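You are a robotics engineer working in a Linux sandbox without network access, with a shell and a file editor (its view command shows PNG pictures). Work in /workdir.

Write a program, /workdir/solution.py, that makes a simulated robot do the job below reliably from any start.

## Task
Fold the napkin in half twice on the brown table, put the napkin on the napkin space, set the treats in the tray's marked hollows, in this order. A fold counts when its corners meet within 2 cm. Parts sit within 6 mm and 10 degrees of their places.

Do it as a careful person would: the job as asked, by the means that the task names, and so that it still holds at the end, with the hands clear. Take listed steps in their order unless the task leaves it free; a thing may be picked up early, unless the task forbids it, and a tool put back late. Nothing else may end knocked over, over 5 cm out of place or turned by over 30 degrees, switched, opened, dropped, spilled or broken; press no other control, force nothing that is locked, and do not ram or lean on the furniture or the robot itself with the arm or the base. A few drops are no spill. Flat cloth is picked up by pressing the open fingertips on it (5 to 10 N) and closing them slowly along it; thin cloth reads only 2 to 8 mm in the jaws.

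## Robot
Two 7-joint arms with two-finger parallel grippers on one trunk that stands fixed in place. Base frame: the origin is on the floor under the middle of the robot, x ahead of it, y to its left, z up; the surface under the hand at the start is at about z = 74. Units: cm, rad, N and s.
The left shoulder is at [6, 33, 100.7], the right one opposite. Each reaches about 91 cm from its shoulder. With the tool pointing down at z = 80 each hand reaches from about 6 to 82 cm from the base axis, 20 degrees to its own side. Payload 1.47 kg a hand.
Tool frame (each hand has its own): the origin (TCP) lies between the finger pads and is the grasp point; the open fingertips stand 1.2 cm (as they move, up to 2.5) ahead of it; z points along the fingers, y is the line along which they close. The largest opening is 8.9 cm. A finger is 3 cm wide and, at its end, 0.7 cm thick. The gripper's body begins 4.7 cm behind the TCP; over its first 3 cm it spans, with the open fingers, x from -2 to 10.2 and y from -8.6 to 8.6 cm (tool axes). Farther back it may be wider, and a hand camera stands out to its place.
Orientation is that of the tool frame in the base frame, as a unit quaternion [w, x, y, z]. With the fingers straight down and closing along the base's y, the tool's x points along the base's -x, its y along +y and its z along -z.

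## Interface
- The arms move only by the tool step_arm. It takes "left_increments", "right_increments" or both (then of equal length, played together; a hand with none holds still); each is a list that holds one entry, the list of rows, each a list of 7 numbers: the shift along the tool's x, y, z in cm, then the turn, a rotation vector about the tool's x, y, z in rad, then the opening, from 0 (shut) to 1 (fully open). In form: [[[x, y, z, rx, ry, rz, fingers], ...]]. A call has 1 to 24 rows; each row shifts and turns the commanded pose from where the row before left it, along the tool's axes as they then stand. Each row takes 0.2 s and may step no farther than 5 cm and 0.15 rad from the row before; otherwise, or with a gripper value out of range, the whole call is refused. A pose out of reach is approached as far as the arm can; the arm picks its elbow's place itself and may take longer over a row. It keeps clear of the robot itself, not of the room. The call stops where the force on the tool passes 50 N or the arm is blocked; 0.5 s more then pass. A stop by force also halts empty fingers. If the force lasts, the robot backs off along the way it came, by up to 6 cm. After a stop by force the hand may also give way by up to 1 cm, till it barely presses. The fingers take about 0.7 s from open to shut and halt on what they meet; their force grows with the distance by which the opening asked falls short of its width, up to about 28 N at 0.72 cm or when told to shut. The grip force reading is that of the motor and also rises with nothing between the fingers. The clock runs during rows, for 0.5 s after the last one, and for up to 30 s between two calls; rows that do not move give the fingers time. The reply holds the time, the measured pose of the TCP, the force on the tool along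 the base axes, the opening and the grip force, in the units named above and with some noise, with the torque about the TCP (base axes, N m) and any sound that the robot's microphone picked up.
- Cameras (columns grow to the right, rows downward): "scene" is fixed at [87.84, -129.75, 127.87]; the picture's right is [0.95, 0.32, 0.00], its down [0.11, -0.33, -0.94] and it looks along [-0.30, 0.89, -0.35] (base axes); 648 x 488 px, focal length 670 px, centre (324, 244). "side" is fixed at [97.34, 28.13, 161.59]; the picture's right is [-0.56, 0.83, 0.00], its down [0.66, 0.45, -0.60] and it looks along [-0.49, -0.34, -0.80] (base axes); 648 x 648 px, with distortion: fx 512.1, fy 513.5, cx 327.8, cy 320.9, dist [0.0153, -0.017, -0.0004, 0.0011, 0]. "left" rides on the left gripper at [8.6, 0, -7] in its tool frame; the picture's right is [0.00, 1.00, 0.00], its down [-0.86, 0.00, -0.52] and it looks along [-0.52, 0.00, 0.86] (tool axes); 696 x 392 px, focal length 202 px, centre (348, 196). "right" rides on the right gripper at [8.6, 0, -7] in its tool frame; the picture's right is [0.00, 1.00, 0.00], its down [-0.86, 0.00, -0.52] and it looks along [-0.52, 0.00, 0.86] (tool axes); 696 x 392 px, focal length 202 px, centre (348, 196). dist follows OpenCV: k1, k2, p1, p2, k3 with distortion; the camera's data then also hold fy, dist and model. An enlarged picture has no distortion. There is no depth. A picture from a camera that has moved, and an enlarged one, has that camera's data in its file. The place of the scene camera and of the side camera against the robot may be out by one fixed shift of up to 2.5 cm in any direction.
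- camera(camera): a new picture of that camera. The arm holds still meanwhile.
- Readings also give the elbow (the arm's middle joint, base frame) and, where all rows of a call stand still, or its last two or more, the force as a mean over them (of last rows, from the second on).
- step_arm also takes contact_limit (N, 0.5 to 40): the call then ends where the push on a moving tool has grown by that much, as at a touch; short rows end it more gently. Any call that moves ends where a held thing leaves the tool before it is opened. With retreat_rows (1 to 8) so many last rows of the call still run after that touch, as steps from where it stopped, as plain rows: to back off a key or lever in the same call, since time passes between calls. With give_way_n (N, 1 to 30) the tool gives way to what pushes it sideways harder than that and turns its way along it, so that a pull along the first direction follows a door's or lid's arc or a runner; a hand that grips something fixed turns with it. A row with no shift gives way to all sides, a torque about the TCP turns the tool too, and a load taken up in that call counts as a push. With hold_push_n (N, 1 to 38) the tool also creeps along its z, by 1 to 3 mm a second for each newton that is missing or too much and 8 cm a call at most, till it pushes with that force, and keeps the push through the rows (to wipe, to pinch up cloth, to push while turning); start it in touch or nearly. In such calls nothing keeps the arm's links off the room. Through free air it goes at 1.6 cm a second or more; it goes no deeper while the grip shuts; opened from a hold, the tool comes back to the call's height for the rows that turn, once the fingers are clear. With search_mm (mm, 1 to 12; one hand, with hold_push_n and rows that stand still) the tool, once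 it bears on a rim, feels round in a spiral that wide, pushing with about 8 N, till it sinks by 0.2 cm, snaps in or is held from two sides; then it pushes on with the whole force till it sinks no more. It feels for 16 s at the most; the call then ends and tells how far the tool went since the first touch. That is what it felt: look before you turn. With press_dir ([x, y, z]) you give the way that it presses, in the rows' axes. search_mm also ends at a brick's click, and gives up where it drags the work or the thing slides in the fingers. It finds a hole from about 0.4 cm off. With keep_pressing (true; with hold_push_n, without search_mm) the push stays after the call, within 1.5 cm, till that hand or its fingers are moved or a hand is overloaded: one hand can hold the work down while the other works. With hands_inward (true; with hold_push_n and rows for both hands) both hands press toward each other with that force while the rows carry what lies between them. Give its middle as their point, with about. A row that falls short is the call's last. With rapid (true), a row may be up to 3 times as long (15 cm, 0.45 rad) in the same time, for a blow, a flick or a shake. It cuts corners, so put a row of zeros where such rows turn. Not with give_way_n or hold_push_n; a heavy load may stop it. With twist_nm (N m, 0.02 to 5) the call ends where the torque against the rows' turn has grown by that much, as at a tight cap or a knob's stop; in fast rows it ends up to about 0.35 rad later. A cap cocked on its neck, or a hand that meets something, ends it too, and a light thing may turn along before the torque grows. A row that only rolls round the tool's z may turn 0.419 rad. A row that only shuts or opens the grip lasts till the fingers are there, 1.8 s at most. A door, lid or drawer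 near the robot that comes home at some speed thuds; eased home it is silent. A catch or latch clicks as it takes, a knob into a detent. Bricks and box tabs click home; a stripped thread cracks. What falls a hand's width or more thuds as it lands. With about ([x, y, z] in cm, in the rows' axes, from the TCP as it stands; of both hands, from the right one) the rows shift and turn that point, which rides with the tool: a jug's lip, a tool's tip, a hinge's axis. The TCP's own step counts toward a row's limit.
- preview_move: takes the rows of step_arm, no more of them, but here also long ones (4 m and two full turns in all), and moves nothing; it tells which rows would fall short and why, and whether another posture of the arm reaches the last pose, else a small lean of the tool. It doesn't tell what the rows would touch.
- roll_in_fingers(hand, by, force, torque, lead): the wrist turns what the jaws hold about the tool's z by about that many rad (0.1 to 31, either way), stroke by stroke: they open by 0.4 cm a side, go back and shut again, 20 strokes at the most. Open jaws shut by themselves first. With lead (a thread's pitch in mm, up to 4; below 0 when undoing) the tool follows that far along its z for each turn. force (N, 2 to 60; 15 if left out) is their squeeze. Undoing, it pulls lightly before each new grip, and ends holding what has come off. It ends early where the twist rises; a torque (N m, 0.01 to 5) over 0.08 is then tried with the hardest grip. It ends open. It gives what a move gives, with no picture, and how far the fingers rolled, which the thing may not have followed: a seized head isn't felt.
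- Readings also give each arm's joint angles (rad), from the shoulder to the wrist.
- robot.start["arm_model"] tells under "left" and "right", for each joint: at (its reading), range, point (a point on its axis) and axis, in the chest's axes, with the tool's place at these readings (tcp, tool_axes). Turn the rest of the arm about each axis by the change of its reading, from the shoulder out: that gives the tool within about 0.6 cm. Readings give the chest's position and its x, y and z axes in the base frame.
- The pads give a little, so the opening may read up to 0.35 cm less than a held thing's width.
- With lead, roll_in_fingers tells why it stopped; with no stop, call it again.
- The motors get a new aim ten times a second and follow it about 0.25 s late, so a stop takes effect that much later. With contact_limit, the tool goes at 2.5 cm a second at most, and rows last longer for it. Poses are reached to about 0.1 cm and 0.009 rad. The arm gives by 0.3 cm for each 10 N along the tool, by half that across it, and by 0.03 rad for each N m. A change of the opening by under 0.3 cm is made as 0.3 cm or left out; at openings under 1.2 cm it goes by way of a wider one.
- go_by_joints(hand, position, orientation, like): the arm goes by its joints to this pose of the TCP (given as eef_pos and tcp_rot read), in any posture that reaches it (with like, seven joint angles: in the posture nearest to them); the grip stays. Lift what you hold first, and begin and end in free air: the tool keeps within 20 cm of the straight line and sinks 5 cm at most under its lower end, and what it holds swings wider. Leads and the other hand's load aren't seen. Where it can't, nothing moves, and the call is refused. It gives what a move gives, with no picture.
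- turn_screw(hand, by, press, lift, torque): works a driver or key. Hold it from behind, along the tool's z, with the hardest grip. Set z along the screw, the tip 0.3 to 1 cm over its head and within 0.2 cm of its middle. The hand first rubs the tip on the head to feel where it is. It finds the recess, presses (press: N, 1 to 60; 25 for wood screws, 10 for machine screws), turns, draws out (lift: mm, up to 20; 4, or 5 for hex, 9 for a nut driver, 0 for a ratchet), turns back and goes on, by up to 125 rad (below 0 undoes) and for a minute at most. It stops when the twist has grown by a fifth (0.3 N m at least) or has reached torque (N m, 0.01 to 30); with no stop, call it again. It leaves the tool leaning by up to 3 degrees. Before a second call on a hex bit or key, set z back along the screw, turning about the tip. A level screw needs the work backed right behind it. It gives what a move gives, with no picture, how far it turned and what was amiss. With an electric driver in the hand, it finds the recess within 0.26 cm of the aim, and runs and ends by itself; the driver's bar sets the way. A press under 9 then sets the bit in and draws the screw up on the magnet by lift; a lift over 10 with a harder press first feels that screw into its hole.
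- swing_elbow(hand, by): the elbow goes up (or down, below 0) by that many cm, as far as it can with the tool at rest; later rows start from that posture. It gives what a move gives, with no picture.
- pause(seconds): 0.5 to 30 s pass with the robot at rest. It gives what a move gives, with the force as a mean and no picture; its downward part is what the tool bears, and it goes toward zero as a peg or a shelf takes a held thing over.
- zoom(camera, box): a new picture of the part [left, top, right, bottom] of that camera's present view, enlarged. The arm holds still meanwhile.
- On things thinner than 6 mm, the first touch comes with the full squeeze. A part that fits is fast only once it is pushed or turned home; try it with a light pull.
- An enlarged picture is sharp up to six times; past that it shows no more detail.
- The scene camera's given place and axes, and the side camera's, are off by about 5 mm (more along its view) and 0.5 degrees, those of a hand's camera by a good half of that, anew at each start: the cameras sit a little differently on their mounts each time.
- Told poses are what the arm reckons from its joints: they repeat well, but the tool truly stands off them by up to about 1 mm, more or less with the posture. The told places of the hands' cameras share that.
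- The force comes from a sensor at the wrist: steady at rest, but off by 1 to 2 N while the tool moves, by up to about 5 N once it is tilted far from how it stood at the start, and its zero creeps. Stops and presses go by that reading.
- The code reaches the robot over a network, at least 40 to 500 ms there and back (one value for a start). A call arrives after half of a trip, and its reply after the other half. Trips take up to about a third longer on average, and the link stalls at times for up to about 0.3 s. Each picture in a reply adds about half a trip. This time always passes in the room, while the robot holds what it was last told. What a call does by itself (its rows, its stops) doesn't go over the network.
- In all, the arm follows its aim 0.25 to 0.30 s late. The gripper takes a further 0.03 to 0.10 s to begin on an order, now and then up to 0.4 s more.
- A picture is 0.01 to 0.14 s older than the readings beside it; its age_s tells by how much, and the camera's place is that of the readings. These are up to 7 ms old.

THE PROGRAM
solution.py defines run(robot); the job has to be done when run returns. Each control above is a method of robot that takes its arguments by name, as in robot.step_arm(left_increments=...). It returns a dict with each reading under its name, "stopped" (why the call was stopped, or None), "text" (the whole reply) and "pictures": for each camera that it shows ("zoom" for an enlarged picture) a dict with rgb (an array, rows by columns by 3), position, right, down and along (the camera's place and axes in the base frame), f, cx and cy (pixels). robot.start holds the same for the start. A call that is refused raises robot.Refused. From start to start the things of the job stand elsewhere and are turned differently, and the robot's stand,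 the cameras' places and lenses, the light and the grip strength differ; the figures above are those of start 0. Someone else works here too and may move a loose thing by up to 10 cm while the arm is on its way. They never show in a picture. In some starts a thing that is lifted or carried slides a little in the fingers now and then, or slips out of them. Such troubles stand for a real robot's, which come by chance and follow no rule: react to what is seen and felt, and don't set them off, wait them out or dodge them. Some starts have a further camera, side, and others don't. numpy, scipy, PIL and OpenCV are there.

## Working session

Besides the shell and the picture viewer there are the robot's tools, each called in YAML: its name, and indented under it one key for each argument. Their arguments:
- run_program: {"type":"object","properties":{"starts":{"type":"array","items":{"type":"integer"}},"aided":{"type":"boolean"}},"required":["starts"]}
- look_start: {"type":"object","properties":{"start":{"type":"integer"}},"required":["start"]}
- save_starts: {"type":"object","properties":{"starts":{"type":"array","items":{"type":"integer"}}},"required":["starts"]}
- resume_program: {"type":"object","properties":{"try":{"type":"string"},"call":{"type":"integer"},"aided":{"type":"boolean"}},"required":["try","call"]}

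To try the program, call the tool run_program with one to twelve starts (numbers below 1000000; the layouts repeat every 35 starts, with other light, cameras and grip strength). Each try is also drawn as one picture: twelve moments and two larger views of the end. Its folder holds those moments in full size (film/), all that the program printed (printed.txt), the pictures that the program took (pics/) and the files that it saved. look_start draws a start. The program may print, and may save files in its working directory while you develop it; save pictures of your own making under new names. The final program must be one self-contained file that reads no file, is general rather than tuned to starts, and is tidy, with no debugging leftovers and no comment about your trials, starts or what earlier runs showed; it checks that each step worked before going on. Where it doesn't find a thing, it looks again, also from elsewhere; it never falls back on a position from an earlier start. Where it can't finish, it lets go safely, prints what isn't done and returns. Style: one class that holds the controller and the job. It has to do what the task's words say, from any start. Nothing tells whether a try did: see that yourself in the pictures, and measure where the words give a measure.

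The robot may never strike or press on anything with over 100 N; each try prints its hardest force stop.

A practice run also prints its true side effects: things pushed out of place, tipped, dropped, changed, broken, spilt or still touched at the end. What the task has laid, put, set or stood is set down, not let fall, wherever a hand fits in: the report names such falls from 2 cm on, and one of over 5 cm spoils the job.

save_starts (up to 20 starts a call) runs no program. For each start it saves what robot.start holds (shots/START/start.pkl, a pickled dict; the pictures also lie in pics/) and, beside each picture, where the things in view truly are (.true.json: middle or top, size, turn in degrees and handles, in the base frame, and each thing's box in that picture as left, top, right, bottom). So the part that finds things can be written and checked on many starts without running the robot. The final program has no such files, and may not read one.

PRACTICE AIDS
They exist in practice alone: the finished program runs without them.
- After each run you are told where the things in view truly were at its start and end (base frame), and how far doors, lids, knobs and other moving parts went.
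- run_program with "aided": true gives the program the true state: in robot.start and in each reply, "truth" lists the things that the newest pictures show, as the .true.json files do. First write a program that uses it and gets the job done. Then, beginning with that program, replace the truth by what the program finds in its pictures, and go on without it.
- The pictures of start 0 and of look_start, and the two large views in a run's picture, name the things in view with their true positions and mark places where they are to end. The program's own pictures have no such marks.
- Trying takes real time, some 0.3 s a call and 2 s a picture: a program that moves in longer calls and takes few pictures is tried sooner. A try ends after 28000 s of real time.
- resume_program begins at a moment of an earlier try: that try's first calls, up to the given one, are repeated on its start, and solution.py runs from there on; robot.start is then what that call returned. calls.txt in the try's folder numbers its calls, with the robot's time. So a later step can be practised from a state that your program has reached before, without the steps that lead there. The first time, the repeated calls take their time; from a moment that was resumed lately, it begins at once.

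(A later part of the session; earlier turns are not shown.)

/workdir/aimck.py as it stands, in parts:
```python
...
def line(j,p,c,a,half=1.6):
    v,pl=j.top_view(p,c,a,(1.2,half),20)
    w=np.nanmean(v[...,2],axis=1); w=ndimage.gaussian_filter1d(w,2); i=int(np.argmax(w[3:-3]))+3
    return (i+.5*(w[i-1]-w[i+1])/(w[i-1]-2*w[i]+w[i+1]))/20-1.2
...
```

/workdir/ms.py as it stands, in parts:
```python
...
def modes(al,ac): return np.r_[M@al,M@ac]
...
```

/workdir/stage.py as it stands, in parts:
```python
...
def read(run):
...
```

```bash
cd /workdir; python rp.py 073
```

```text
5075 4.00
  p0    [ 1.01 -0.22  0.06 -1.19 -0.03  0.12] -12.1 top 77.5 0.25 0.25 z0.1 (0, 0)
     o [ 0.37 -0.12  1.06 -0.59 -0.07  0.60] -13.4 top 77.0
  p1    [ 0.40 -0.35  1.31 -0.92 -0.09  0.78] -11.3 top 77.5 0.25 0.25 z1.1 (0.0, 0.0)
     o [ 0.35 -0.23  1.22 -0.12 -0.02  0.75] -13.0 top 77.1
  p2    [-0.23 -0.29  1.13 -0.47  0.11  0.72] -11.1 top 77.4 0.25 0.20 z0.1 (0.45, 0.0)
     o [-0.35 -0.19  1.31 -0.10  0.06  0.79] -12.8 top 77.0
  p3    [ 0.34 -0.06  1.15 -0.61  0.13  0.63] -10.9 top 77.3 0.25 0.25 z0.9 (0.0, -0.45)
  free  [ 0.15 -0.28  0.77 -0.05  0.11  0.35]
5114 8.00
  p0    [ 0.67  0.03  0.23 -0.88  0.10 -0.03]
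5150 4.00
  p0    [ 0.85 -0.41  0.03 -0.94  0.02 -0.10] -11.9 top 77.5 0.36 0.23 z0.1 (0, 0)
     o [ 0.97 -0.25  0.28 -0.33 -0.14  0.09] -13.6 top 76.9
  p1    [ 0.87 -0.44  0.41 -0.40 -0.08  0.01] -11.7 top 77.4 0.23 0.23 z0.1 (-0.45, 0.45)
     o [ 0.65 -0.41  0.74  0.30  0.02  0.32] -13.3 top 76.9
  p2    [-0.09 -0.42  0.50 -0.17  0.02  0.05] -11.5 top 77.2 0.23 0.23 z0.1 (0.45, 0.45)
     o [-0.07 -0.39  0.89  0.31  0.12  0.16] -12.7 top 76.8
  p3    [ 1.75 -0.29  0.77  0.54  0.09  0.23] -10.9 top 77.2 0.27 0.23 z0.1 (-0.45, 0.0)
  free  [ 0.59 -0.38  0.51 -0.27  0.13 -0.07]
5187 8.00
  p0    [ 1.07 -0.34  0.00 -1.06  0.24  0.00]
5248 4.00
  p0    [ 1.41 -0.50  0.12 -0.58 -0.25  0.26] -12.1 top 77.4 0.32 0.28 z0.1 (0, 0)
     o [ 1.18 -0.38  0.38 -0.13 -0.19  0.44] -13.4 top 76.9
  p1    [ 1.22 -0.69  0.57 -0.39 -0.19  0.51] -11.2 top 77.3 0.28 0.28 z0.3 (-0.45, 0.0)
     o [ 1.02 -0.35  0.85  0.25 -0.10  0.60] -12.7 top 76.8
  p2    [-0.12 -0.53  0.88  0.10 -0.03  0.51] -10.7 top 76.9 0.28 0.20 z0.1 (0.45, 0.45)
     o [-0.17 -0.38  1.07  0.84  0.12  0.57] -12.1 top 76.6
  p3    [ 0.51 -0.25  0.66  0.38  0.19  0.22] -10.1 top 77.2 0.24 0.24 z0.1 (-0.45, 0.45)
  free  [-1.44 -0.21  0.28 -1.27  0.29 -0.10]
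5284 8.00
  p0    [ 1.18  0.07  0.06 -0.43  0.19  0.13]
5289 4.00
  p0    [ 0.91 -0.02  0.06 -0.25  0.22  0.13] -12.1 top 77.5 0.31 0.29 z0.1 (0, 0)
     o [ 1.10  0.06  0.41  0.69  0.19  0.35] -13.6 top 77.1
  p1    [ 0.23  0.04  0.41  0.35  0.42  0.35] -11.5 top 77.3 0.29 0.24 z0.1 (0.45, 0.45)
     o [ 0.17  0.13  0.60  0.59  0.38  0.42] -13.3 top 76.9
  p2    [ 1.64 -0.09  0.63  0.74  0.35  0.32] -11.3 top 77.3 0.19 0.31 z0.1 (-0.45, 0.0)
     o [ 1.36  0.16  0.82  1.03  0.47  0.38] -13.0 top 76.8
  p3    [ 0.57  0.01  0.76  0.55  0.31  0.26] -10.8 top 77.4 0.24 0.19 z0.4 (0.0, 0.45)
  free  [-0.32  0.13 -0.07 -0.41  0.60 -0.18]
5320 8.00
  p0    [ 1.04  0.00  0.03 -0.54 -0.31  0.22]
5362 4.00
  p0    [ 0.47 -0.26 -0.14 -0.41 -0.11 -0.17] -11.7 top 77.4 0.32 0.21 z0.5 (0, 0)
     o [ 0.17 -0.27  0.13  0.00 -0.11 -0.05] -13.5 top 77.0
  p1    [ 0.36 -0.49  0.13  0.19 -0.12 -0.06] -11.4 top 77.3 0.27 0.21 z1.0 (0.0, 0.45)
     o [-0.29 -0.36  0.13  0.19 -0.07 -0.06] -12.9 top 76.9
  p2    [-0.72 -0.41  0.17 -0.42  0.06 -0.15] -11.0 top 77.1 0.27 0.23 z0.2 (0.45, 0.45)
     o [-0.97 -0.19  0.80  0.12  0.07 -0.10] -12.2 top 76.7
  p3    [-0.56 -0.10  0.90 -0.31  0.26 -0.06] -10.3 top 77.2 0.23 0.21 z0.3 (0.45, 0.0)
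  free  [-0.37 -0.38  0.81  0.46  0.14 -0.09]
5395 8.00
  p0    [ 1.08 -0.31 -0.12 -0.27 -0.33  0.06]
5459 4.00
  p0    [ 1.32 -0.28  0.06  0.20  0.10  0.13] -12.2 top 77.4 0.23 0.20 z0.1 (0, 0)
     o [ 0.95 -0.28  0.44  0.67  0.10  0.26] -13.5 top 76.9
  p1    [ 0.82 -0.29  0.57  0.11  0.10  0.20] -11.4 top 77.2 0.20 0.20 z1.0 (0.45, 0.0)
     o [ 0.87 -0.25  0.53  0.49  0.20  0.29] -13.2 top 76.9
  p2    [ 1.26 -0.31  0.70  0.04  0.01  0.15] -11.0 top 77.3 0.23 0.20 z0.9 (0.0, 0.0)
     o [ 0.76 -0.32  0.76 -0.10  0.00  0.27] -12.1 top 77.1
  p3    [-0.42 -0.41  0.72 -1.10  0.04  0.05] -10.3 top 77.2 0.23 0.20 z0.7 (0.45, 0.45)
  free  [-0.04 -0.41  0.02 -0.25  0.05 -0.22]
5493 8.00
  p0    [ 0.86 -0.25  0.06 -0.22 -0.13  0.12]
4.00 al const,al,ac,dl,dr [ 0.59  0.34  0.31 -1.45 -0.95] res 0.32 sd 0.71
4.00 ac const,al,ac,dl,dr [ 0.10 -0.13  0.58 -0.45  0.31] res 0.37 sd 0.50
8.00 al const,al,ac,dl,dr [-0.06  0.86  0.46 -1.64 -1.41] res 0.86 sd 1.70
8.00 ac const,al,ac,dl,dr [ 0.04 -0.25  1.19 -0.09 -0.01] res 0.63 sd 1.15
```

```bash
cd /workdir && cat src/d_napkin_vision.py; sed -n 1,30p src/g_cloth.py; cat src/i_job.py; wc src/*.py
```

```text
    # ------------------------------------------------------ seeing the napkin

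    def find_napkin(self, picture, size, near, radius, angles):
        """Middle and bearing of the napkin's top layer of this size, on the level of near, or None."""
        along, across = (np.arange(-side / 2 - 1, side / 2 + 1.1, 0.4) for side in size)
        template = plaid(along - (NAPKIN - size[0]) / 2, across + (NAPKIN - size[1]) / 2)
        template[np.abs(along) > size[0] / 2] = template[:, np.abs(across) > size[1] / 2] = 0.2
        fits = []
        for angle in angles:
            view, places = self.top_view(picture, near, angle, np.divide(size, 2) + 1 + radius, 2.5)
            score, index = best_match(redness(view), template)
            fits.append((score, place_of(places, index), angle))
        score, middle, angle = max(fits, key=lambda fit: fit[0])
        self.note('napkin', size, score, middle, angle)
        return (middle, angle) if score > (0.4 if size == SQUARE else 0.5) else None

    def stray_cloth(self, picture, middle, angle, size):
        """Area of the red cloth that shows more than a fold's tolerance outside the top layer."""
        view, places = self.top_view(picture, middle, angle, np.divide(size, 2) + 3, 5)
        red, beyond = redness(view), outside(places, middle, angle, size)
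        limit = (np.nanpercentile(red[beyond < 0], 75) + np.nanmedian(red[beyond > 2])) / 2
        return np.sum(red[beyond > 2] > limit) / 25

    def crossing(self, picture, near, angle, slack=1.3):
        """The crossing of two bands that lies near a place, on that place's level, or None."""
        steps = np.arange(-2, 2.01, 0.1)
        view, places = self.top_view(picture, near, angle, (2 + slack,) * 2, 10)
        score, index = best_match(redness(view), plaid(steps, steps))
        found = place_of(places, index)
        whole = not np.isnan(view[tuple(slice(max(0, round(i) - 18), round(i) + 19) for i in index)]).any()
        return found if score > 0.7 and whole and np.abs(index / 10 - 2 - slack).max() < slack - 0.05 else None

    def calibrate(self, hand, pictures, middle, angle):
        """Find how a hand's camera truly sits on its mount, from several views of the plaid."""
        grid = np.array([middle + PITCH * (i * heading(angle) + k * heading(angle + 90))
                         for i in range(-2, 3) for k in range(-2, 3)])
        sightings = []
        for picture in pictures:
            found = [self.crossing(picture, place, angle) for place in grid]
            seen = [n for n, place in enumerate(found) if place is not None]
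            if len(seen) >= 6:
                sightings.append((picture, seen, self.pixels(picture, [found[n] for n in seen])))

        def residuals(values):
            mount, offsets = values[:6] * MOUNT_ERROR, values[6:].reshape(-1, 3)
            parts = [values[:6], (offsets / [20, 20, 0.05]).ravel()]
            for picture, seen, pixels in sightings:
                weight = np.linalg.norm(picture['position'] - middle) / picture['f'] / 0.03
                parts.append((self.pixels(picture, (grid + offsets)[seen], mount) - pixels).ravel() * weight)
            return np.concatenate(parts)

        fit = optimize.least_squares(residuals, np.zeros(6 + grid.size), method='lm')
        fit = optimize.least_squares(residuals, fit.x, loss='soft_l1', x_scale='jac', max_nfev=30)
        if len(sightings) < 3 or np.median(np.abs(fit.fun)) > 2 or np.abs(fit.x[:6]).max() > 5:
            return False
        self.mount[hand] = fit.x[:6] * MOUNT_ERROR
        return True

    # ---------------------------------------------------------------- napkin

    def see_napkin(self):
        """Look where the napkin lies, and that it lies as neatly as it should; gives its middle and bearing."""
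        near, angle, size = self.napkin
        for farther, swing in (0, 0), (10, 40), (16, -40):
            view = self.look('right', near, 0.4 * size[0] + 12 + farther, 0.5 * size[0] + 24 + farther, swing)
            for radius in 12, 3:  # in a wide search, a ridge can make the plaid fit a square off
                found = self.find_napkin(view, size, near, radius, angle + np.arange(-30, 31, 2.))
                self.note('stray', found and self.stray_cloth(view, *found, size))
                if found and (size == OPEN or self.stray_cloth(view, *found, size) < 3):
                    self.napkin = *found, size
                    self.note_treats(view, found[0])
                    return found
        raise Failed('I do not see the napkin lie flat with its corners together')

    def hindrance(self, waypoints, patches, things):
        """How badly these poses, and these patches (middle, bearing, size) of cloth, fit the arms and the things."""
        total = sum(max(0, 1.3 - outside(things, *patch).min(initial=99)) for patch in patches)
        for waypoint in waypoints:
            for hand, (position, axes, _) in waypoint.items():
                total += 2 * self.strain(hand, position, axes) + max(0, 2 - clearance(position, axes, 5, things))
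        return total

    def plan_fold(self, fold, middle, toward):
        """The (end, direction, lean) that suits this fold and the step after it best."""
        hold, things, (low, high) = fold.hold, self.things(), self.bounds
        size = hold.length + hold.drag + hold.tail + 5, fold.size[1] + 1.5

        def plan(values):
    # ------------------------------------------------------------------- job

    def withdraw(self, hand):
        """Set down whatever a hand still holds, and take it clear of the table."""
        if 0.05 < self.width(hand) and self.opening[hand] < self.width(hand) and self.now[hand + '_finger_force'] > 1.5:
            self.move(hand, at(self.pose(hand)[0], TABLE + 3), step=0.5, contact_limit=5)
            self.set_opening(hand, np.linspace(self.width(hand), min(self.width(hand) + 3, FULL_OPENING), 5))
        self.park(hand)

    def work(self):
        steps = {'look round': self.survey,
                 'fold the napkin in half': lambda: self.fold(FIRST_FOLD),
                 'fold it in half again': lambda: self.fold(SECOND_FOLD),
                 'put it on the napkin space': self.move_napkin,
                 'set the treats in their hollows': self.set_treats}
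        for number, step in enumerate(steps.values()):
            try:
                step()
            except (Failed, self.robot.Refused) as trouble:
                print(f"{trouble}. Not done: {'; '.join(list(steps)[number:])}.")
                break
        else:
            print('The napkin lies folded on its space and all treats sit in their hollows.')
        for hand in HANDS:
            self.withdraw(hand)

    def note(self, *a):
        pass


def run(robot):
    TreatTrayJob(robot).work()
  308  2120 15232 src/a_head.py
  131   798  6967 src/b_motion.py
   68   481  4008 src/c_camera.py
   58   448  3583 src/d_napkin_vision.py
  134  1101  8905 src/e_thing_vision.py
   57   297  2849 src/f_survey.py
  279  1810 15892 src/g_cloth.py
  317  2229 18864 src/h_treats.py
   32   129  1399 src/i_job.py
 1384  9413 77699 total
```

```bash
cd /workdir && cat sqs.py; cat cr.py | head -30; cat exp/rp.py | tail -8; cat exp/cr.py | tail -12; cat exp/iron.py | tail -12; cat exp/relay.py | tail -12
```

```text
import sys,glob,re,numpy as np
from ms import modes
for p in sys.argv[1:]:
  G={}
  for r in sorted(glob.glob(f'runs/{p}*')):
    try: t=open(r+'/log.txt').read()
    except: continue
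    m=re.findall(r'CLOTH square gap ([\d.]+) along \[(.*?)\] across \[(.*?)\]',t)
    if not m: continue
    v=(re.findall(r' VAR (.*)',t) or [''])[0][:22]
    al,ac=(np.array(x.split(),float) for x in m[0][1:]); md=modes(al,ac)
    G.setdefault(v if len(sys.argv)<4 else '',[]).append(np.r_[float(m[0][0]),md])
  for v,X in G.items():
    X=np.array(X); print(p,'%-22s'%v,len(X),'mean',X.mean(0),'sd',X.std(0),'ULac',np.sort(X[:,4]).round(1))
import sys,glob,re,numpy as np
from ms import modes
G={};ST={}
for r in sorted(glob.glob(f'runs/{sys.argv[1]}*')):
    t=open(r+'/log.txt').read(); d={}
    for tag,g,al,ac,z,top in re.findall(r'OFF (\S+) gap ([\d.]+) along \[(.*?)\] across \[(.*?)\] z \[(.*?)\] top (\S+)',t):
        al,ac,z=(np.array(x.split(),float) for x in(al,ac,z))
        if tag=='pinched': al=-np.abs(al)
        d[tag]=np.r_[modes(al,ac),float(top)]; G.setdefault(tag,[]).append(d[tag])
    st=re.findall(r'STRIP (\S+) \[(.*?)\] edge (\S+) top (\S+)',t)
    for tag,v,e,top in st: ST.setdefault(tag,[]).append(np.r_[np.array(v.split(),float),float(e),float(top)])
    print(r[-4:],re.findall(r' VAR (.*)',t)[0],'/'.join(re.findall(r'pinch \(\(left ([\d.]+)\) \(right ([\d.]+)\)\)',t)[-1]),'free',d.get('free'),'tray',d.get('tray'),re.findall(r' scoop (.*)',t))
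for k,v in ST.items(): print(k,np.mean(v,0),np.std(v,0))
last=None
for k,v in G.items():
    v=np.array(v); print('%-8s'%k,len(v),v.mean(0),v.std(0),end=' ')
    if last is not None and len(last)==len(v): print('chg sd',(v-last).std(0)[:6],end='')
    print(); last=v
            d={h:rng.choice([-.45,0,.45]) for h in HANDS}; s.note('SHIFT',d['left'],d['right'])
            TreatTrayJob.follow(s,[{h:(p+(tip_ahead(0)-tip_ahead(W)-.9)*ax[:,2]+d[h]*heading(a),ax,W) for h,(p,ax,_) in poses.items()}]*2)
            s.press(HANDS,np.r_[[W]*3,np.linspace(W,0,round(W/fold.rate)+1),0,0]); s.held('p%d'%i)
@guarded
def run(j):
    j.wide=(8.,4.)[j.start_no//35%2]; j.note('VAR',j.wide)
    j.setup(); j.fold(FIRST_FOLD._replace(hold=FIRST_FOLD.hold._replace(skew=-6))); j.fold(SECOND_FOLD._replace(hold=SECOND_FOLD.hold._replace(skew=-3)))
    print(*j.gaps,'real %.0f'%(time.time()-j.t0))
            s.follow([s.reaching(hold,*step) for step in leaving(*S[-1])]); s.offs('tray',*S[-1][:2])
    def shift_napkin(s,place,direction):
        if place[2]<74.5:
            super().shift_napkin(place,direction); s.offs('slid',*s.napkin[:2])
    def lead(s,hold,steps): TreatTrayJob.lead(s,hold,steps)
@guarded
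def run(j):
    j.note('VAR','iron')
    j.setup(); j.fold(FIRST_FOLD._replace(hold=FIRST_FOLD.hold._replace(skew=-6))); j.fold(SECOND_FOLD._replace(hold=SECOND_FOLD.hold._replace(skew=-4)))
    try: j.move_napkin()
    except Failed as e: print(e)
    print(*j.gaps,'real %.0f'%(time.time()-j.t0))
    try: j.move_napkin()
    except Failed as e: print(e)
    j.snapshot('tray',j.napkin[0],13); j.offs('tray',*j.napkin[:2])
    j.travel('right',j.napkin[0]+12*UP,pointing_down(j.outward('right',j.napkin[0])))
    if k:
        for i,(l,a) in enumerate([((2,5.3),0),((2,-4.5),0),((2,0),0),((-5.3,-2),90),((0,-2),90),((-3,5.3),0)]):
            j.iron('S%d'%i,l,a,np.r_[[1.5]*4,np.linspace(1.5,8.6,12),8.6],6)
    else:
        for i,(l,a) in enumerate([((4,1.3),90),((4,-1.3),90),((4,3.8),90),((-1.3,-4),0),((1.3,-4),0),((-3.8,-4),0)]):
            j.iron('P%d'%i,l,a,[8.]*10,10)
    j.rise(['right'],10); j.snapshot('end',j.napkin[0],13)
    print(*j.gaps,'real %.0f'%(time.time()-j.t0))
            s.go([s.way(hold,*st,v if i>1 else {},0) for i,st in enumerate(up)])
            s.go([s.way(hold,*st,v,(i+1)/len(sinking)) for i,st in enumerate(sinking)])
            s.offs(''.join('%s%+d'%kv for kv in v.items()),end,d)
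        s.follow([s.reaching(hold,*step) for step in leaving(end,d,lean)])
        s.offs('free',end,d)
AMP=dict(A=12,B=12,C=4,D=1,E=15)
@guarded
def run(j):
    k=j.start_no//35%12; pair=['AB','BC','CA','EA','BE','DC','BA','ED','AD','CB','AE','DB'][k]
    sg=1 if k%2 else -1
    j.variants=[{c:x*sg*AMP[c]} for c in pair for x in (1,-1)]; j.note('VAR',pair)
    j.setup(); j.fold(FIRST_FOLD); j.fold(SECOND_FOLD); print(pair,*j.gaps,'real %.0f'%(time.time()-j.t0))
```

```bash
cd /workdir && cat > sc.py <<'E'
import sys,glob,re,numpy as np
from ms import modes
import matplotlib; matplotlib.use('Agg'); import matplotlib.pyplot as P
f,ax=P.subplots(1,2,figsize=(13,6))
for p in sys.argv[1:]:
  X=[];Y=[]
  for r in sorted(glob.glob(f'runs/{p}*')):
    try: t=open(r+'/log.txt').read()
    except: continue
    m=re.findall(r'CLOTH square gap ([\d.]+) along \[(.*?)\] across \[(.*?)\]',t)
    if m:
      al,ac=(np.array(x.split(),float) for x in m[0][1:]); X.append(np.r_[modes(al,ac),float(m[0][0])])
    m=re.findall(r'CLOTH tray gap ([\d.]+) along \[(.*?)\] across \[(.*?)\]',t)
    if m:
      al,ac=(np.array(x.split(),float) for x in m[-1][1:]); Y.append(np.r_[modes(al,ac),float(m[-1][0])])
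  for a,Z in zip(ax,(X,Y)):
    if len(Z): Z=np.array(Z); a.scatter(Z[:,0],Z[:,3],s=20*Z[:,6]**2,label=p,alpha=.7); print(p,len(Z),Z.mean(0),Z.std(0))
for a in ax: a.grid(); a.legend(); a.set_xlim(-2,2); a.set_ylim(-2.3,1.7)
P.tight_layout(); P.savefig('v/sc.png',dpi=80)
E
python sc.py 060 064 065 066 067 068 069 071 072 074
```

```text
Traceback (most recent call last):
  File "/workdir/sc.py", line 3, in <module>
    import matplotlib; matplotlib.use('Agg'); import matplotlib.pyplot as P
    ^^^^^^^^^^^^^^^^^
ModuleNotFoundError: No module named 'matplotlib'
```

```bash
cd /workdir && cat > sc.py <<'E'
import sys,glob,re,numpy as np,cv2
from ms import modes
im=np.full((500,1000,3),255,np.uint8); rng=np.random.default_rng(1)
px=lambda k,x,y:(int(250+500*k+110*x),int(220-110*y))
for k in 0,1:
  for v in -2,-1,0,1,2:
    cv2.line(im,px(k,v,-2.3),px(k,v,2),(200,200,200),1+(v==0)); cv2.line(im,px(k,-2.1,v),px(k,2.1,v),(200,200,200),1+(v==0))
for n,p in enumerate(sys.argv[1:]):
  X=[];Y=[]; col=tuple(int(c) for c in cv2.cvtColor(np.uint8([[[n*19,255,210]]]),cv2.COLOR_HSV2BGR)[0,0]); cv2.putText(im,p,(5+50*n,490),0,.6,col,2)
  for r in sorted(glob.glob(f'runs/{p}*')):
    try: t=open(r+'/log.txt').read()
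    except: continue
    m=re.findall(r'CLOTH square gap ([\d.]+) along \[(.*?)\] across \[(.*?)\]',t)
    if m:
      al,ac=(np.array(x.split(),float) for x in m[0][1:]); X.append(np.r_[modes(al,ac),float(m[0][0])])
    m=re.findall(r'CLOTH tray gap ([\d.]+) along \[(.*?)\] across \[(.*?)\]',t)
    if m:
      al,ac=(np.array(x.split(),float) for x in m[-1][1:]); Y.append(np.r_[modes(al,ac),float(m[-1][0])])
  for k,Z in enumerate((X,Y)):
    if len(Z):
      Z=np.array(Z); print(p,'st'[k],len(Z),Z.mean(0),Z.std(0))
      for z in Z: cv2.circle(im,px(k,z[0],z[3]),int(2+2*z[6]**1.5),col,-1 if z[6]>2 else 2)
cv2.imwrite('v/sc.png',im)
E
python sc.py 060 064 065 066 067 068 069 071 072 074
```

```text
060 s 12 [-0.15 -0.27 -0.32  0.47  0.16 -0.11  1.20] [ 0.37  0.29  0.27  0.57  0.59  0.69  1.11]
060 t 12 [-0.53 -0.23 -0.16  0.51  0.28 -0.21  1.55] [ 0.73  0.39  0.53  0.67  0.65  0.70  0.96]
064 s 12 [-0.63 -0.26 -0.53 -0.18  0.19 -0.14  1.65] [ 0.69  0.22  0.60  0.86  0.35  0.48  0.85]
064 t 11 [-0.39 -0.27 -0.25  0.23  0.22  0.28  1.31] [ 0.46  0.28  0.50  0.66  0.47  0.37  0.49]
065 s 11 [-0.11 -0.25 -0.36  0.44 -0.08 -0.28  1.17] [ 0.34  0.27  0.34  0.52  0.19  0.67  0.57]
065 t 10 [ 0.05 -0.27  0.13  0.86 -0.03  0.65  1.43] [ 0.36  0.42  0.36  0.49  0.19  0.40  0.55]
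066 s 12 [-0.18 -0.32 -0.35 -0.00  0.02 -0.38  1.10] [ 0.38  0.20  0.44  0.45  0.30  0.35  0.33]
066 t 10 [-0.15 -0.36  0.05  0.29 -0.02  0.30  1.26] [ 0.50  0.29  0.63  0.58  0.22  0.35  0.44]
067 s 12 [-0.22 -0.20 -0.50 -0.02  0.11 -0.21  1.04] [ 0.27  0.39  0.44  0.32  0.45  0.33  0.38]
067 t 10 [ 0.17 -0.43  0.03  0.40  0.11  0.25  1.20] [ 0.31  0.46  0.62  0.38  0.52  0.49  0.45]
068 s 12 [-0.15 -0.40 -0.24  0.12  0.03 -0.33  1.10] [ 0.38  0.32  0.43  0.48  0.35  0.24  0.25]
068 t 12 [-0.14 -0.38  0.17  0.52  0.13  0.16  1.25] [ 0.44  0.34  0.48  0.63  0.36  0.28  0.50]
071 s 12 [-0.32 -0.52 -0.71  0.38 -0.42 -0.43  1.43] [ 0.34  0.43  0.39  0.48  0.52  0.42  0.38]
071 t 12 [-0.30 -0.62 -0.41  0.61 -0.18 -0.04  1.45] [ 0.32  0.64  0.54  0.49  0.57  0.51  0.46]
072 s 12 [-0.14 -0.23 -0.29 -0.20 -0.17 -0.10  1.15] [ 0.39  0.37  0.40  0.61  0.25  0.37  0.39]
072 t 12 [-0.16 -0.14  0.09 -0.03 -0.04  0.36  1.35] [ 0.70  0.49  0.46  0.62  0.28  0.33  0.50]
074 s 12 [-0.27 -0.25 -0.62 -0.65 -0.03 -0.36  1.46] [ 0.66  0.29  0.70  0.41  0.18  0.63  0.84]
```

View /workdir/v/sc.png

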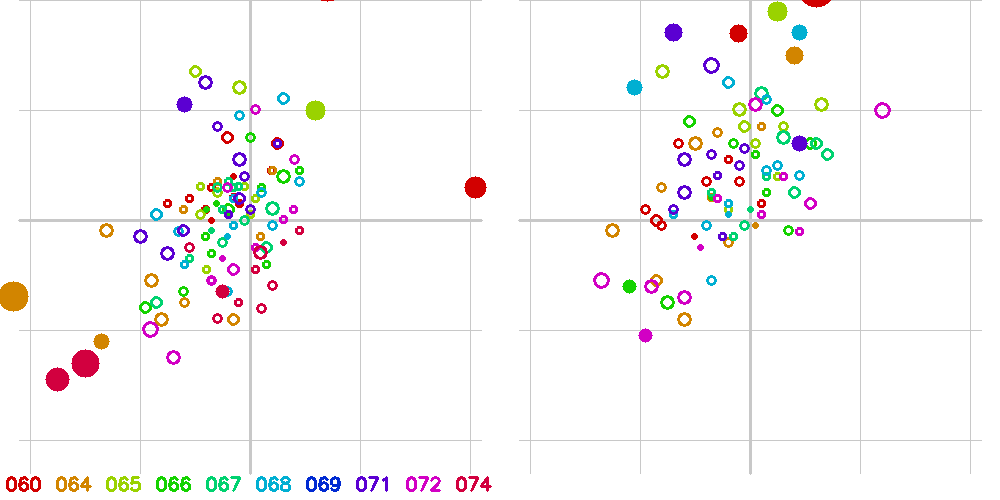

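```bash
cd /workdir && ls runs | grep -E '^06[5-9]' | awk -F_ '{print $1}' | uniq -c; r=$(ls -d runs/068* | head -1); ls $r; grep -vE 'treat|TREAT' $r/log.txt | cut -c1-220 | head -40; cat exp/devbase.py | head -70
```

```text
     12 065
     12 066
     12 067
     12 068
     12 069
calls.txt
cams.txt
film
film.png
log.txt
pics
printed.txt
sheet.png
solution.py
0|0 VAR 6
4|9 napkin (32.00 32.00) 0.89 [47.05 30.95 74.  ] 175
24|48 tray 0.97 None
33|66 fetch right [49.61  3.91 76.7 ] [  8.55 -23.49   0.  ] 14.36 0.00
41|85 plan 0.34 [ 47.34  20.01 110.5   32.48] 141
46|96 napkin (32.00 32.00) 0.63 [47.39 36.9  74.  ] 175
46|96 mark left ([47.96 43.19 74.  ] [-0.21 -0.51  0.  ])
47|96 napkin (32.00 32.00) 0.61 [46.28 24.21 74.  ] 175
47|96 mark right ([45.65 17.92 74.  ] [-0.28 -0.28  0.  ])
49|102 pinch ((left 0.15) (right 0.15))
59|128 napkin (32.00 16.00) 0.85 [49.36 14.82 74.  ] 200.50
59|128 stray 0.00
59|128 expected-off [-0.07  0.26] 0.00
60|128 CLOTH strip gap 0.17 along [-16.   15.8  15.9 -15.9] across [7.6 7.9 7.8 7.5] z [74.  74.  74.1 74.1] top 75.80 open 0.49 ctr [-0.   0.4  0.2] at [49.36 14.82 74.  ] 200.50
60|128 plan 0.19 [ 46.72   9.11 201.01  24.18] 140
65|143 napkin (32.00 16.00) 0.77 [49.46 14.98 74.  ] 200.50
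65|143 mark left ([48.98 16.31 74.  ] [ 0.18 -0.01  0.  ])
66|143 napkin (32.00 16.00) 0.83 [49.23 15.07 74.  ] 200.50
66|143 mark right ([50.99 10.42 74.  ] [-0.05  0.09  0.  ])
69|158 pinch ((left 0.28) (right 0.24))
70|162 SHORT {'left': array([-0.1,  0.1, -0.4]), 'right': array([-0. , -0.1, -0.8])} time_s: 161.7 | left_eef_pos: [62.37, 21.23, 90.1] | left_tcp_rot: [0.204, 0.568, 0.788, 0.118] | left_ft_force: [-0.2, -0.5, -0.1] | l
79|183 napkin (16.00 16.00) 0.77 [49.85 10.54 74.  ] 201.01
79|183 stray 0.00
79|183 expected-off [-0.09 -0.21] 0.00
80|183 CLOTH square gap 0.47 along [-8.1 -8.  -7.6 -7.9] across [7.9 7.9 7.9 7.6] z [74.1 74.  74.  74.2] top 76.20 open 0.23 ctr [-0.6  0.7  0.6] at [49.85 10.54 74.  ] 201.01
82|187 tray 1.00 ([-0.04 -0.03  0.  ] -0.02)
82|187 slide right 0.23 [55.85 10.81 74.  ] [-14.65  10.25   0.  ] 72.40
91|210 napkin (16.00 16.00) 0.77 [39.93 14.89 74.  ] 275.42
91|210 stray 0.00
91|210 expected-off [0.39 0.26] 2.00
92|210 CLOTH square gap 0.54 along [-8.2 -8.2 -7.7 -8. ] across [8.  8.1 8.1 7.9] z [74.  74.  74.  74.1] top 75.50 open 0.23 ctr [-0.8  0.9  0.4] at [39.93 14.89 74.  ] 275.42
96|223 scoop 0.24
102|239 napkin (16.00 16.00) 0.74 [ 43.03 -35.09  75.  ] 267.42
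102|239 stray 0.00
102|239 expected-off [-0.19  0.38] -6.00
103|239 CLOTH tray gap 0.54 along [-8.1 -7.9 -7.9 -8. ] across [8.3 8.3 7.9 7.8] z [74.9 74.9 74.8 74.9] top 76.30 open 0.22 ctr [-0.8  0.9  0.1] at [ 43.03 -35.09  75.  ] 267.42
103|239 slide right 0.44 [ 45.18 -29.48  75.  ] [-0.96 -0.02  0.  ] 6.00
111|256 napkin (16.00 16.00) 0.72 [ 42.93 -35.29  75.  ] 275.42
111|256 stray 0.00
111|256 expected-off [0.   0.27] 2.00

import pickle,time,traceback,os,re
np.set_printoptions(precision=2,suppress=True,linewidth=200,legacy='1.25')
def fmt(x):
    if isinstance(x,(float,np.floating)): return '%.2f'%x
    if isinstance(x,(tuple,list)): return '('+' '.join(map(fmt,x))+')'
    return str(x).replace('\n',' | ')
TN=dict(milk='small milk bottle',pie='mince pie',orange='small orange',apple='small apple',carrot='carrot',tray='wooden treat tray',napkin='napkin')
class Dev(TreatTrayJob):
    def __init__(s,robot):
        super().__init__(robot); s.T={}; s.t0=time.time(); s.sheet=[]; s.start_no=int(re.search(r'start(\d+)',os.getcwd()).group(1)); s.eat(robot.start); s.n=0
    def eat(s,r):
        for t in r.get('truth') or []:
            k={v:k for k,v in TN.items()}.get(t['name'])
            if k: s.T[k]=t
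    def note(s,*a):
        with open('log.txt','a') as f: print('%d|%.0f'%(s.n,s.now['time_s']),*map(fmt,a),file=f)
    def call(s,c,**k):
        s.n+=1
        try: r=super().call(c,**k)
        except s.robot.Refused as e: s.note('REFUSED',c,str(e)[:200]); raise
        s.eat(r)
        if r.get('stopped') and 'contact_limit' not in k: s.note('STOPPED',c,r['stopped'],r['text'][:200])
        if c=='zoom' and k['camera'] in HANDS:
            with open('cams.txt','a') as f: print(s.n,k['camera'],*s.mount[k['camera']],file=f)
        return r
    def follow(s,w,*a,**k):
        ok=super().follow(w,*a,**k)
        if not ok and not s.now['stopped']: s.note('SHORT',{h:(s.pose(h)[0]-w[-1][h][0]).round(1) for h in w[-1]},s.now['text'][:200])
        return ok
    def snapshot(s,tag,c,rad=24,cam='scene'):
        P=s.robot.start['pictures'][cam]; H,W=P['rgb'].shape[:2]
        v=np.array(c,float)-P['position']; z=v@P['along']; u=P['cx']+P['f']*(v@P['right'])/z; w=P['cy']+P['f']*(v@P['down'])/z
        a=P['f']*rad/z; b=a*.75
        r=s.call('zoom',camera=cam,box=[int(np.clip(u-a,0,W-20)),int(np.clip(w-b,0,H-20)),int(np.clip(u+a,20,W)),int(np.clip(w+b,20,H))])
        im=cv2.resize(r['pictures']['zoom']['rgb'][...,::-1],(400,300),interpolation=cv2.INTER_AREA)
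        cv2.putText(im,tag,(4,16),0,.55,(255,255,0),2); s.sheet.append(im)
        ims=s.sheet+[im*0]*(-len(s.sheet)%4)
        cv2.imwrite('sheet.png',np.vstack([np.hstack(ims[i:i+4]) for i in range(0,len(ims),4)]))
    def report_treats(s):
        out=[]
        if 'tray' not in s.T: return ''
        for n in WANTED:
            t=s.T[n]; h=placed(TREATS[n].hollow,np.array(s.T['tray']['centre']),s.tray[1])
            out.append('%s %.2f z%.1f t%s'%(n[:3],apart(t['centre'],h),t['centre'][2],t['tilt']))
        return ' '.join(out)
def guarded(f):
    def run(robot):
        j=Dev(robot)
        try: f(j)
        except Exception as e:
            j.note(traceback.format_exc()); print('EXC',repr(e)[:100])
    return run
class Dev(Dev):
    def cloth(s,tag,rad=16,c=None):
        m,a,size=s.napkin; s.snapshot(tag,m if c is None else c,rad)
        t=s.T.get('napkin')
        if not t: return
        c=np.array(t['own_corners']); B=np.c_[heading(a),heading(a+90),UP]; k=(c-m)@B
        if size==STRIP: s.gap=max(np.linalg.norm(c[0]-c[3]),np.linalg.norm(c[1]-c[2]))
        else: s.gap=max(np.linalg.norm(p-q) for p in c for q in c)
        s.note('CLOTH',tag,'gap',s.gap,'along',k[:,0].round(1),'across',k[:,1].round(1),'z',c[:,2],'top',t['top_z'],'open',t['lies_open'],'ctr',((np.array(t['centre'])-m)@B).round(1),'at',m,a)
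        s.gaps=getattr(s,'gaps',[])+['%s %.1f'%(tag,s.gap)]
    def see_napkin(s):
        before=s.napkin
        try: return super().see_napkin()
        finally:
            s.note('expected-off',(s.napkin[0]-before[0])@np.c_[heading(before[1]),heading(before[1]+90)],s.napkin[1]-before[1])
            s.cloth({OPEN:'open',STRIP:'strip',SQUARE:'square' if s.napkin[0][2]<74.5 else 'tray'}[s.napkin[2]],20 if s.napkin[2]!=SQUARE else 13)
    def lead(s,hold,steps):
```

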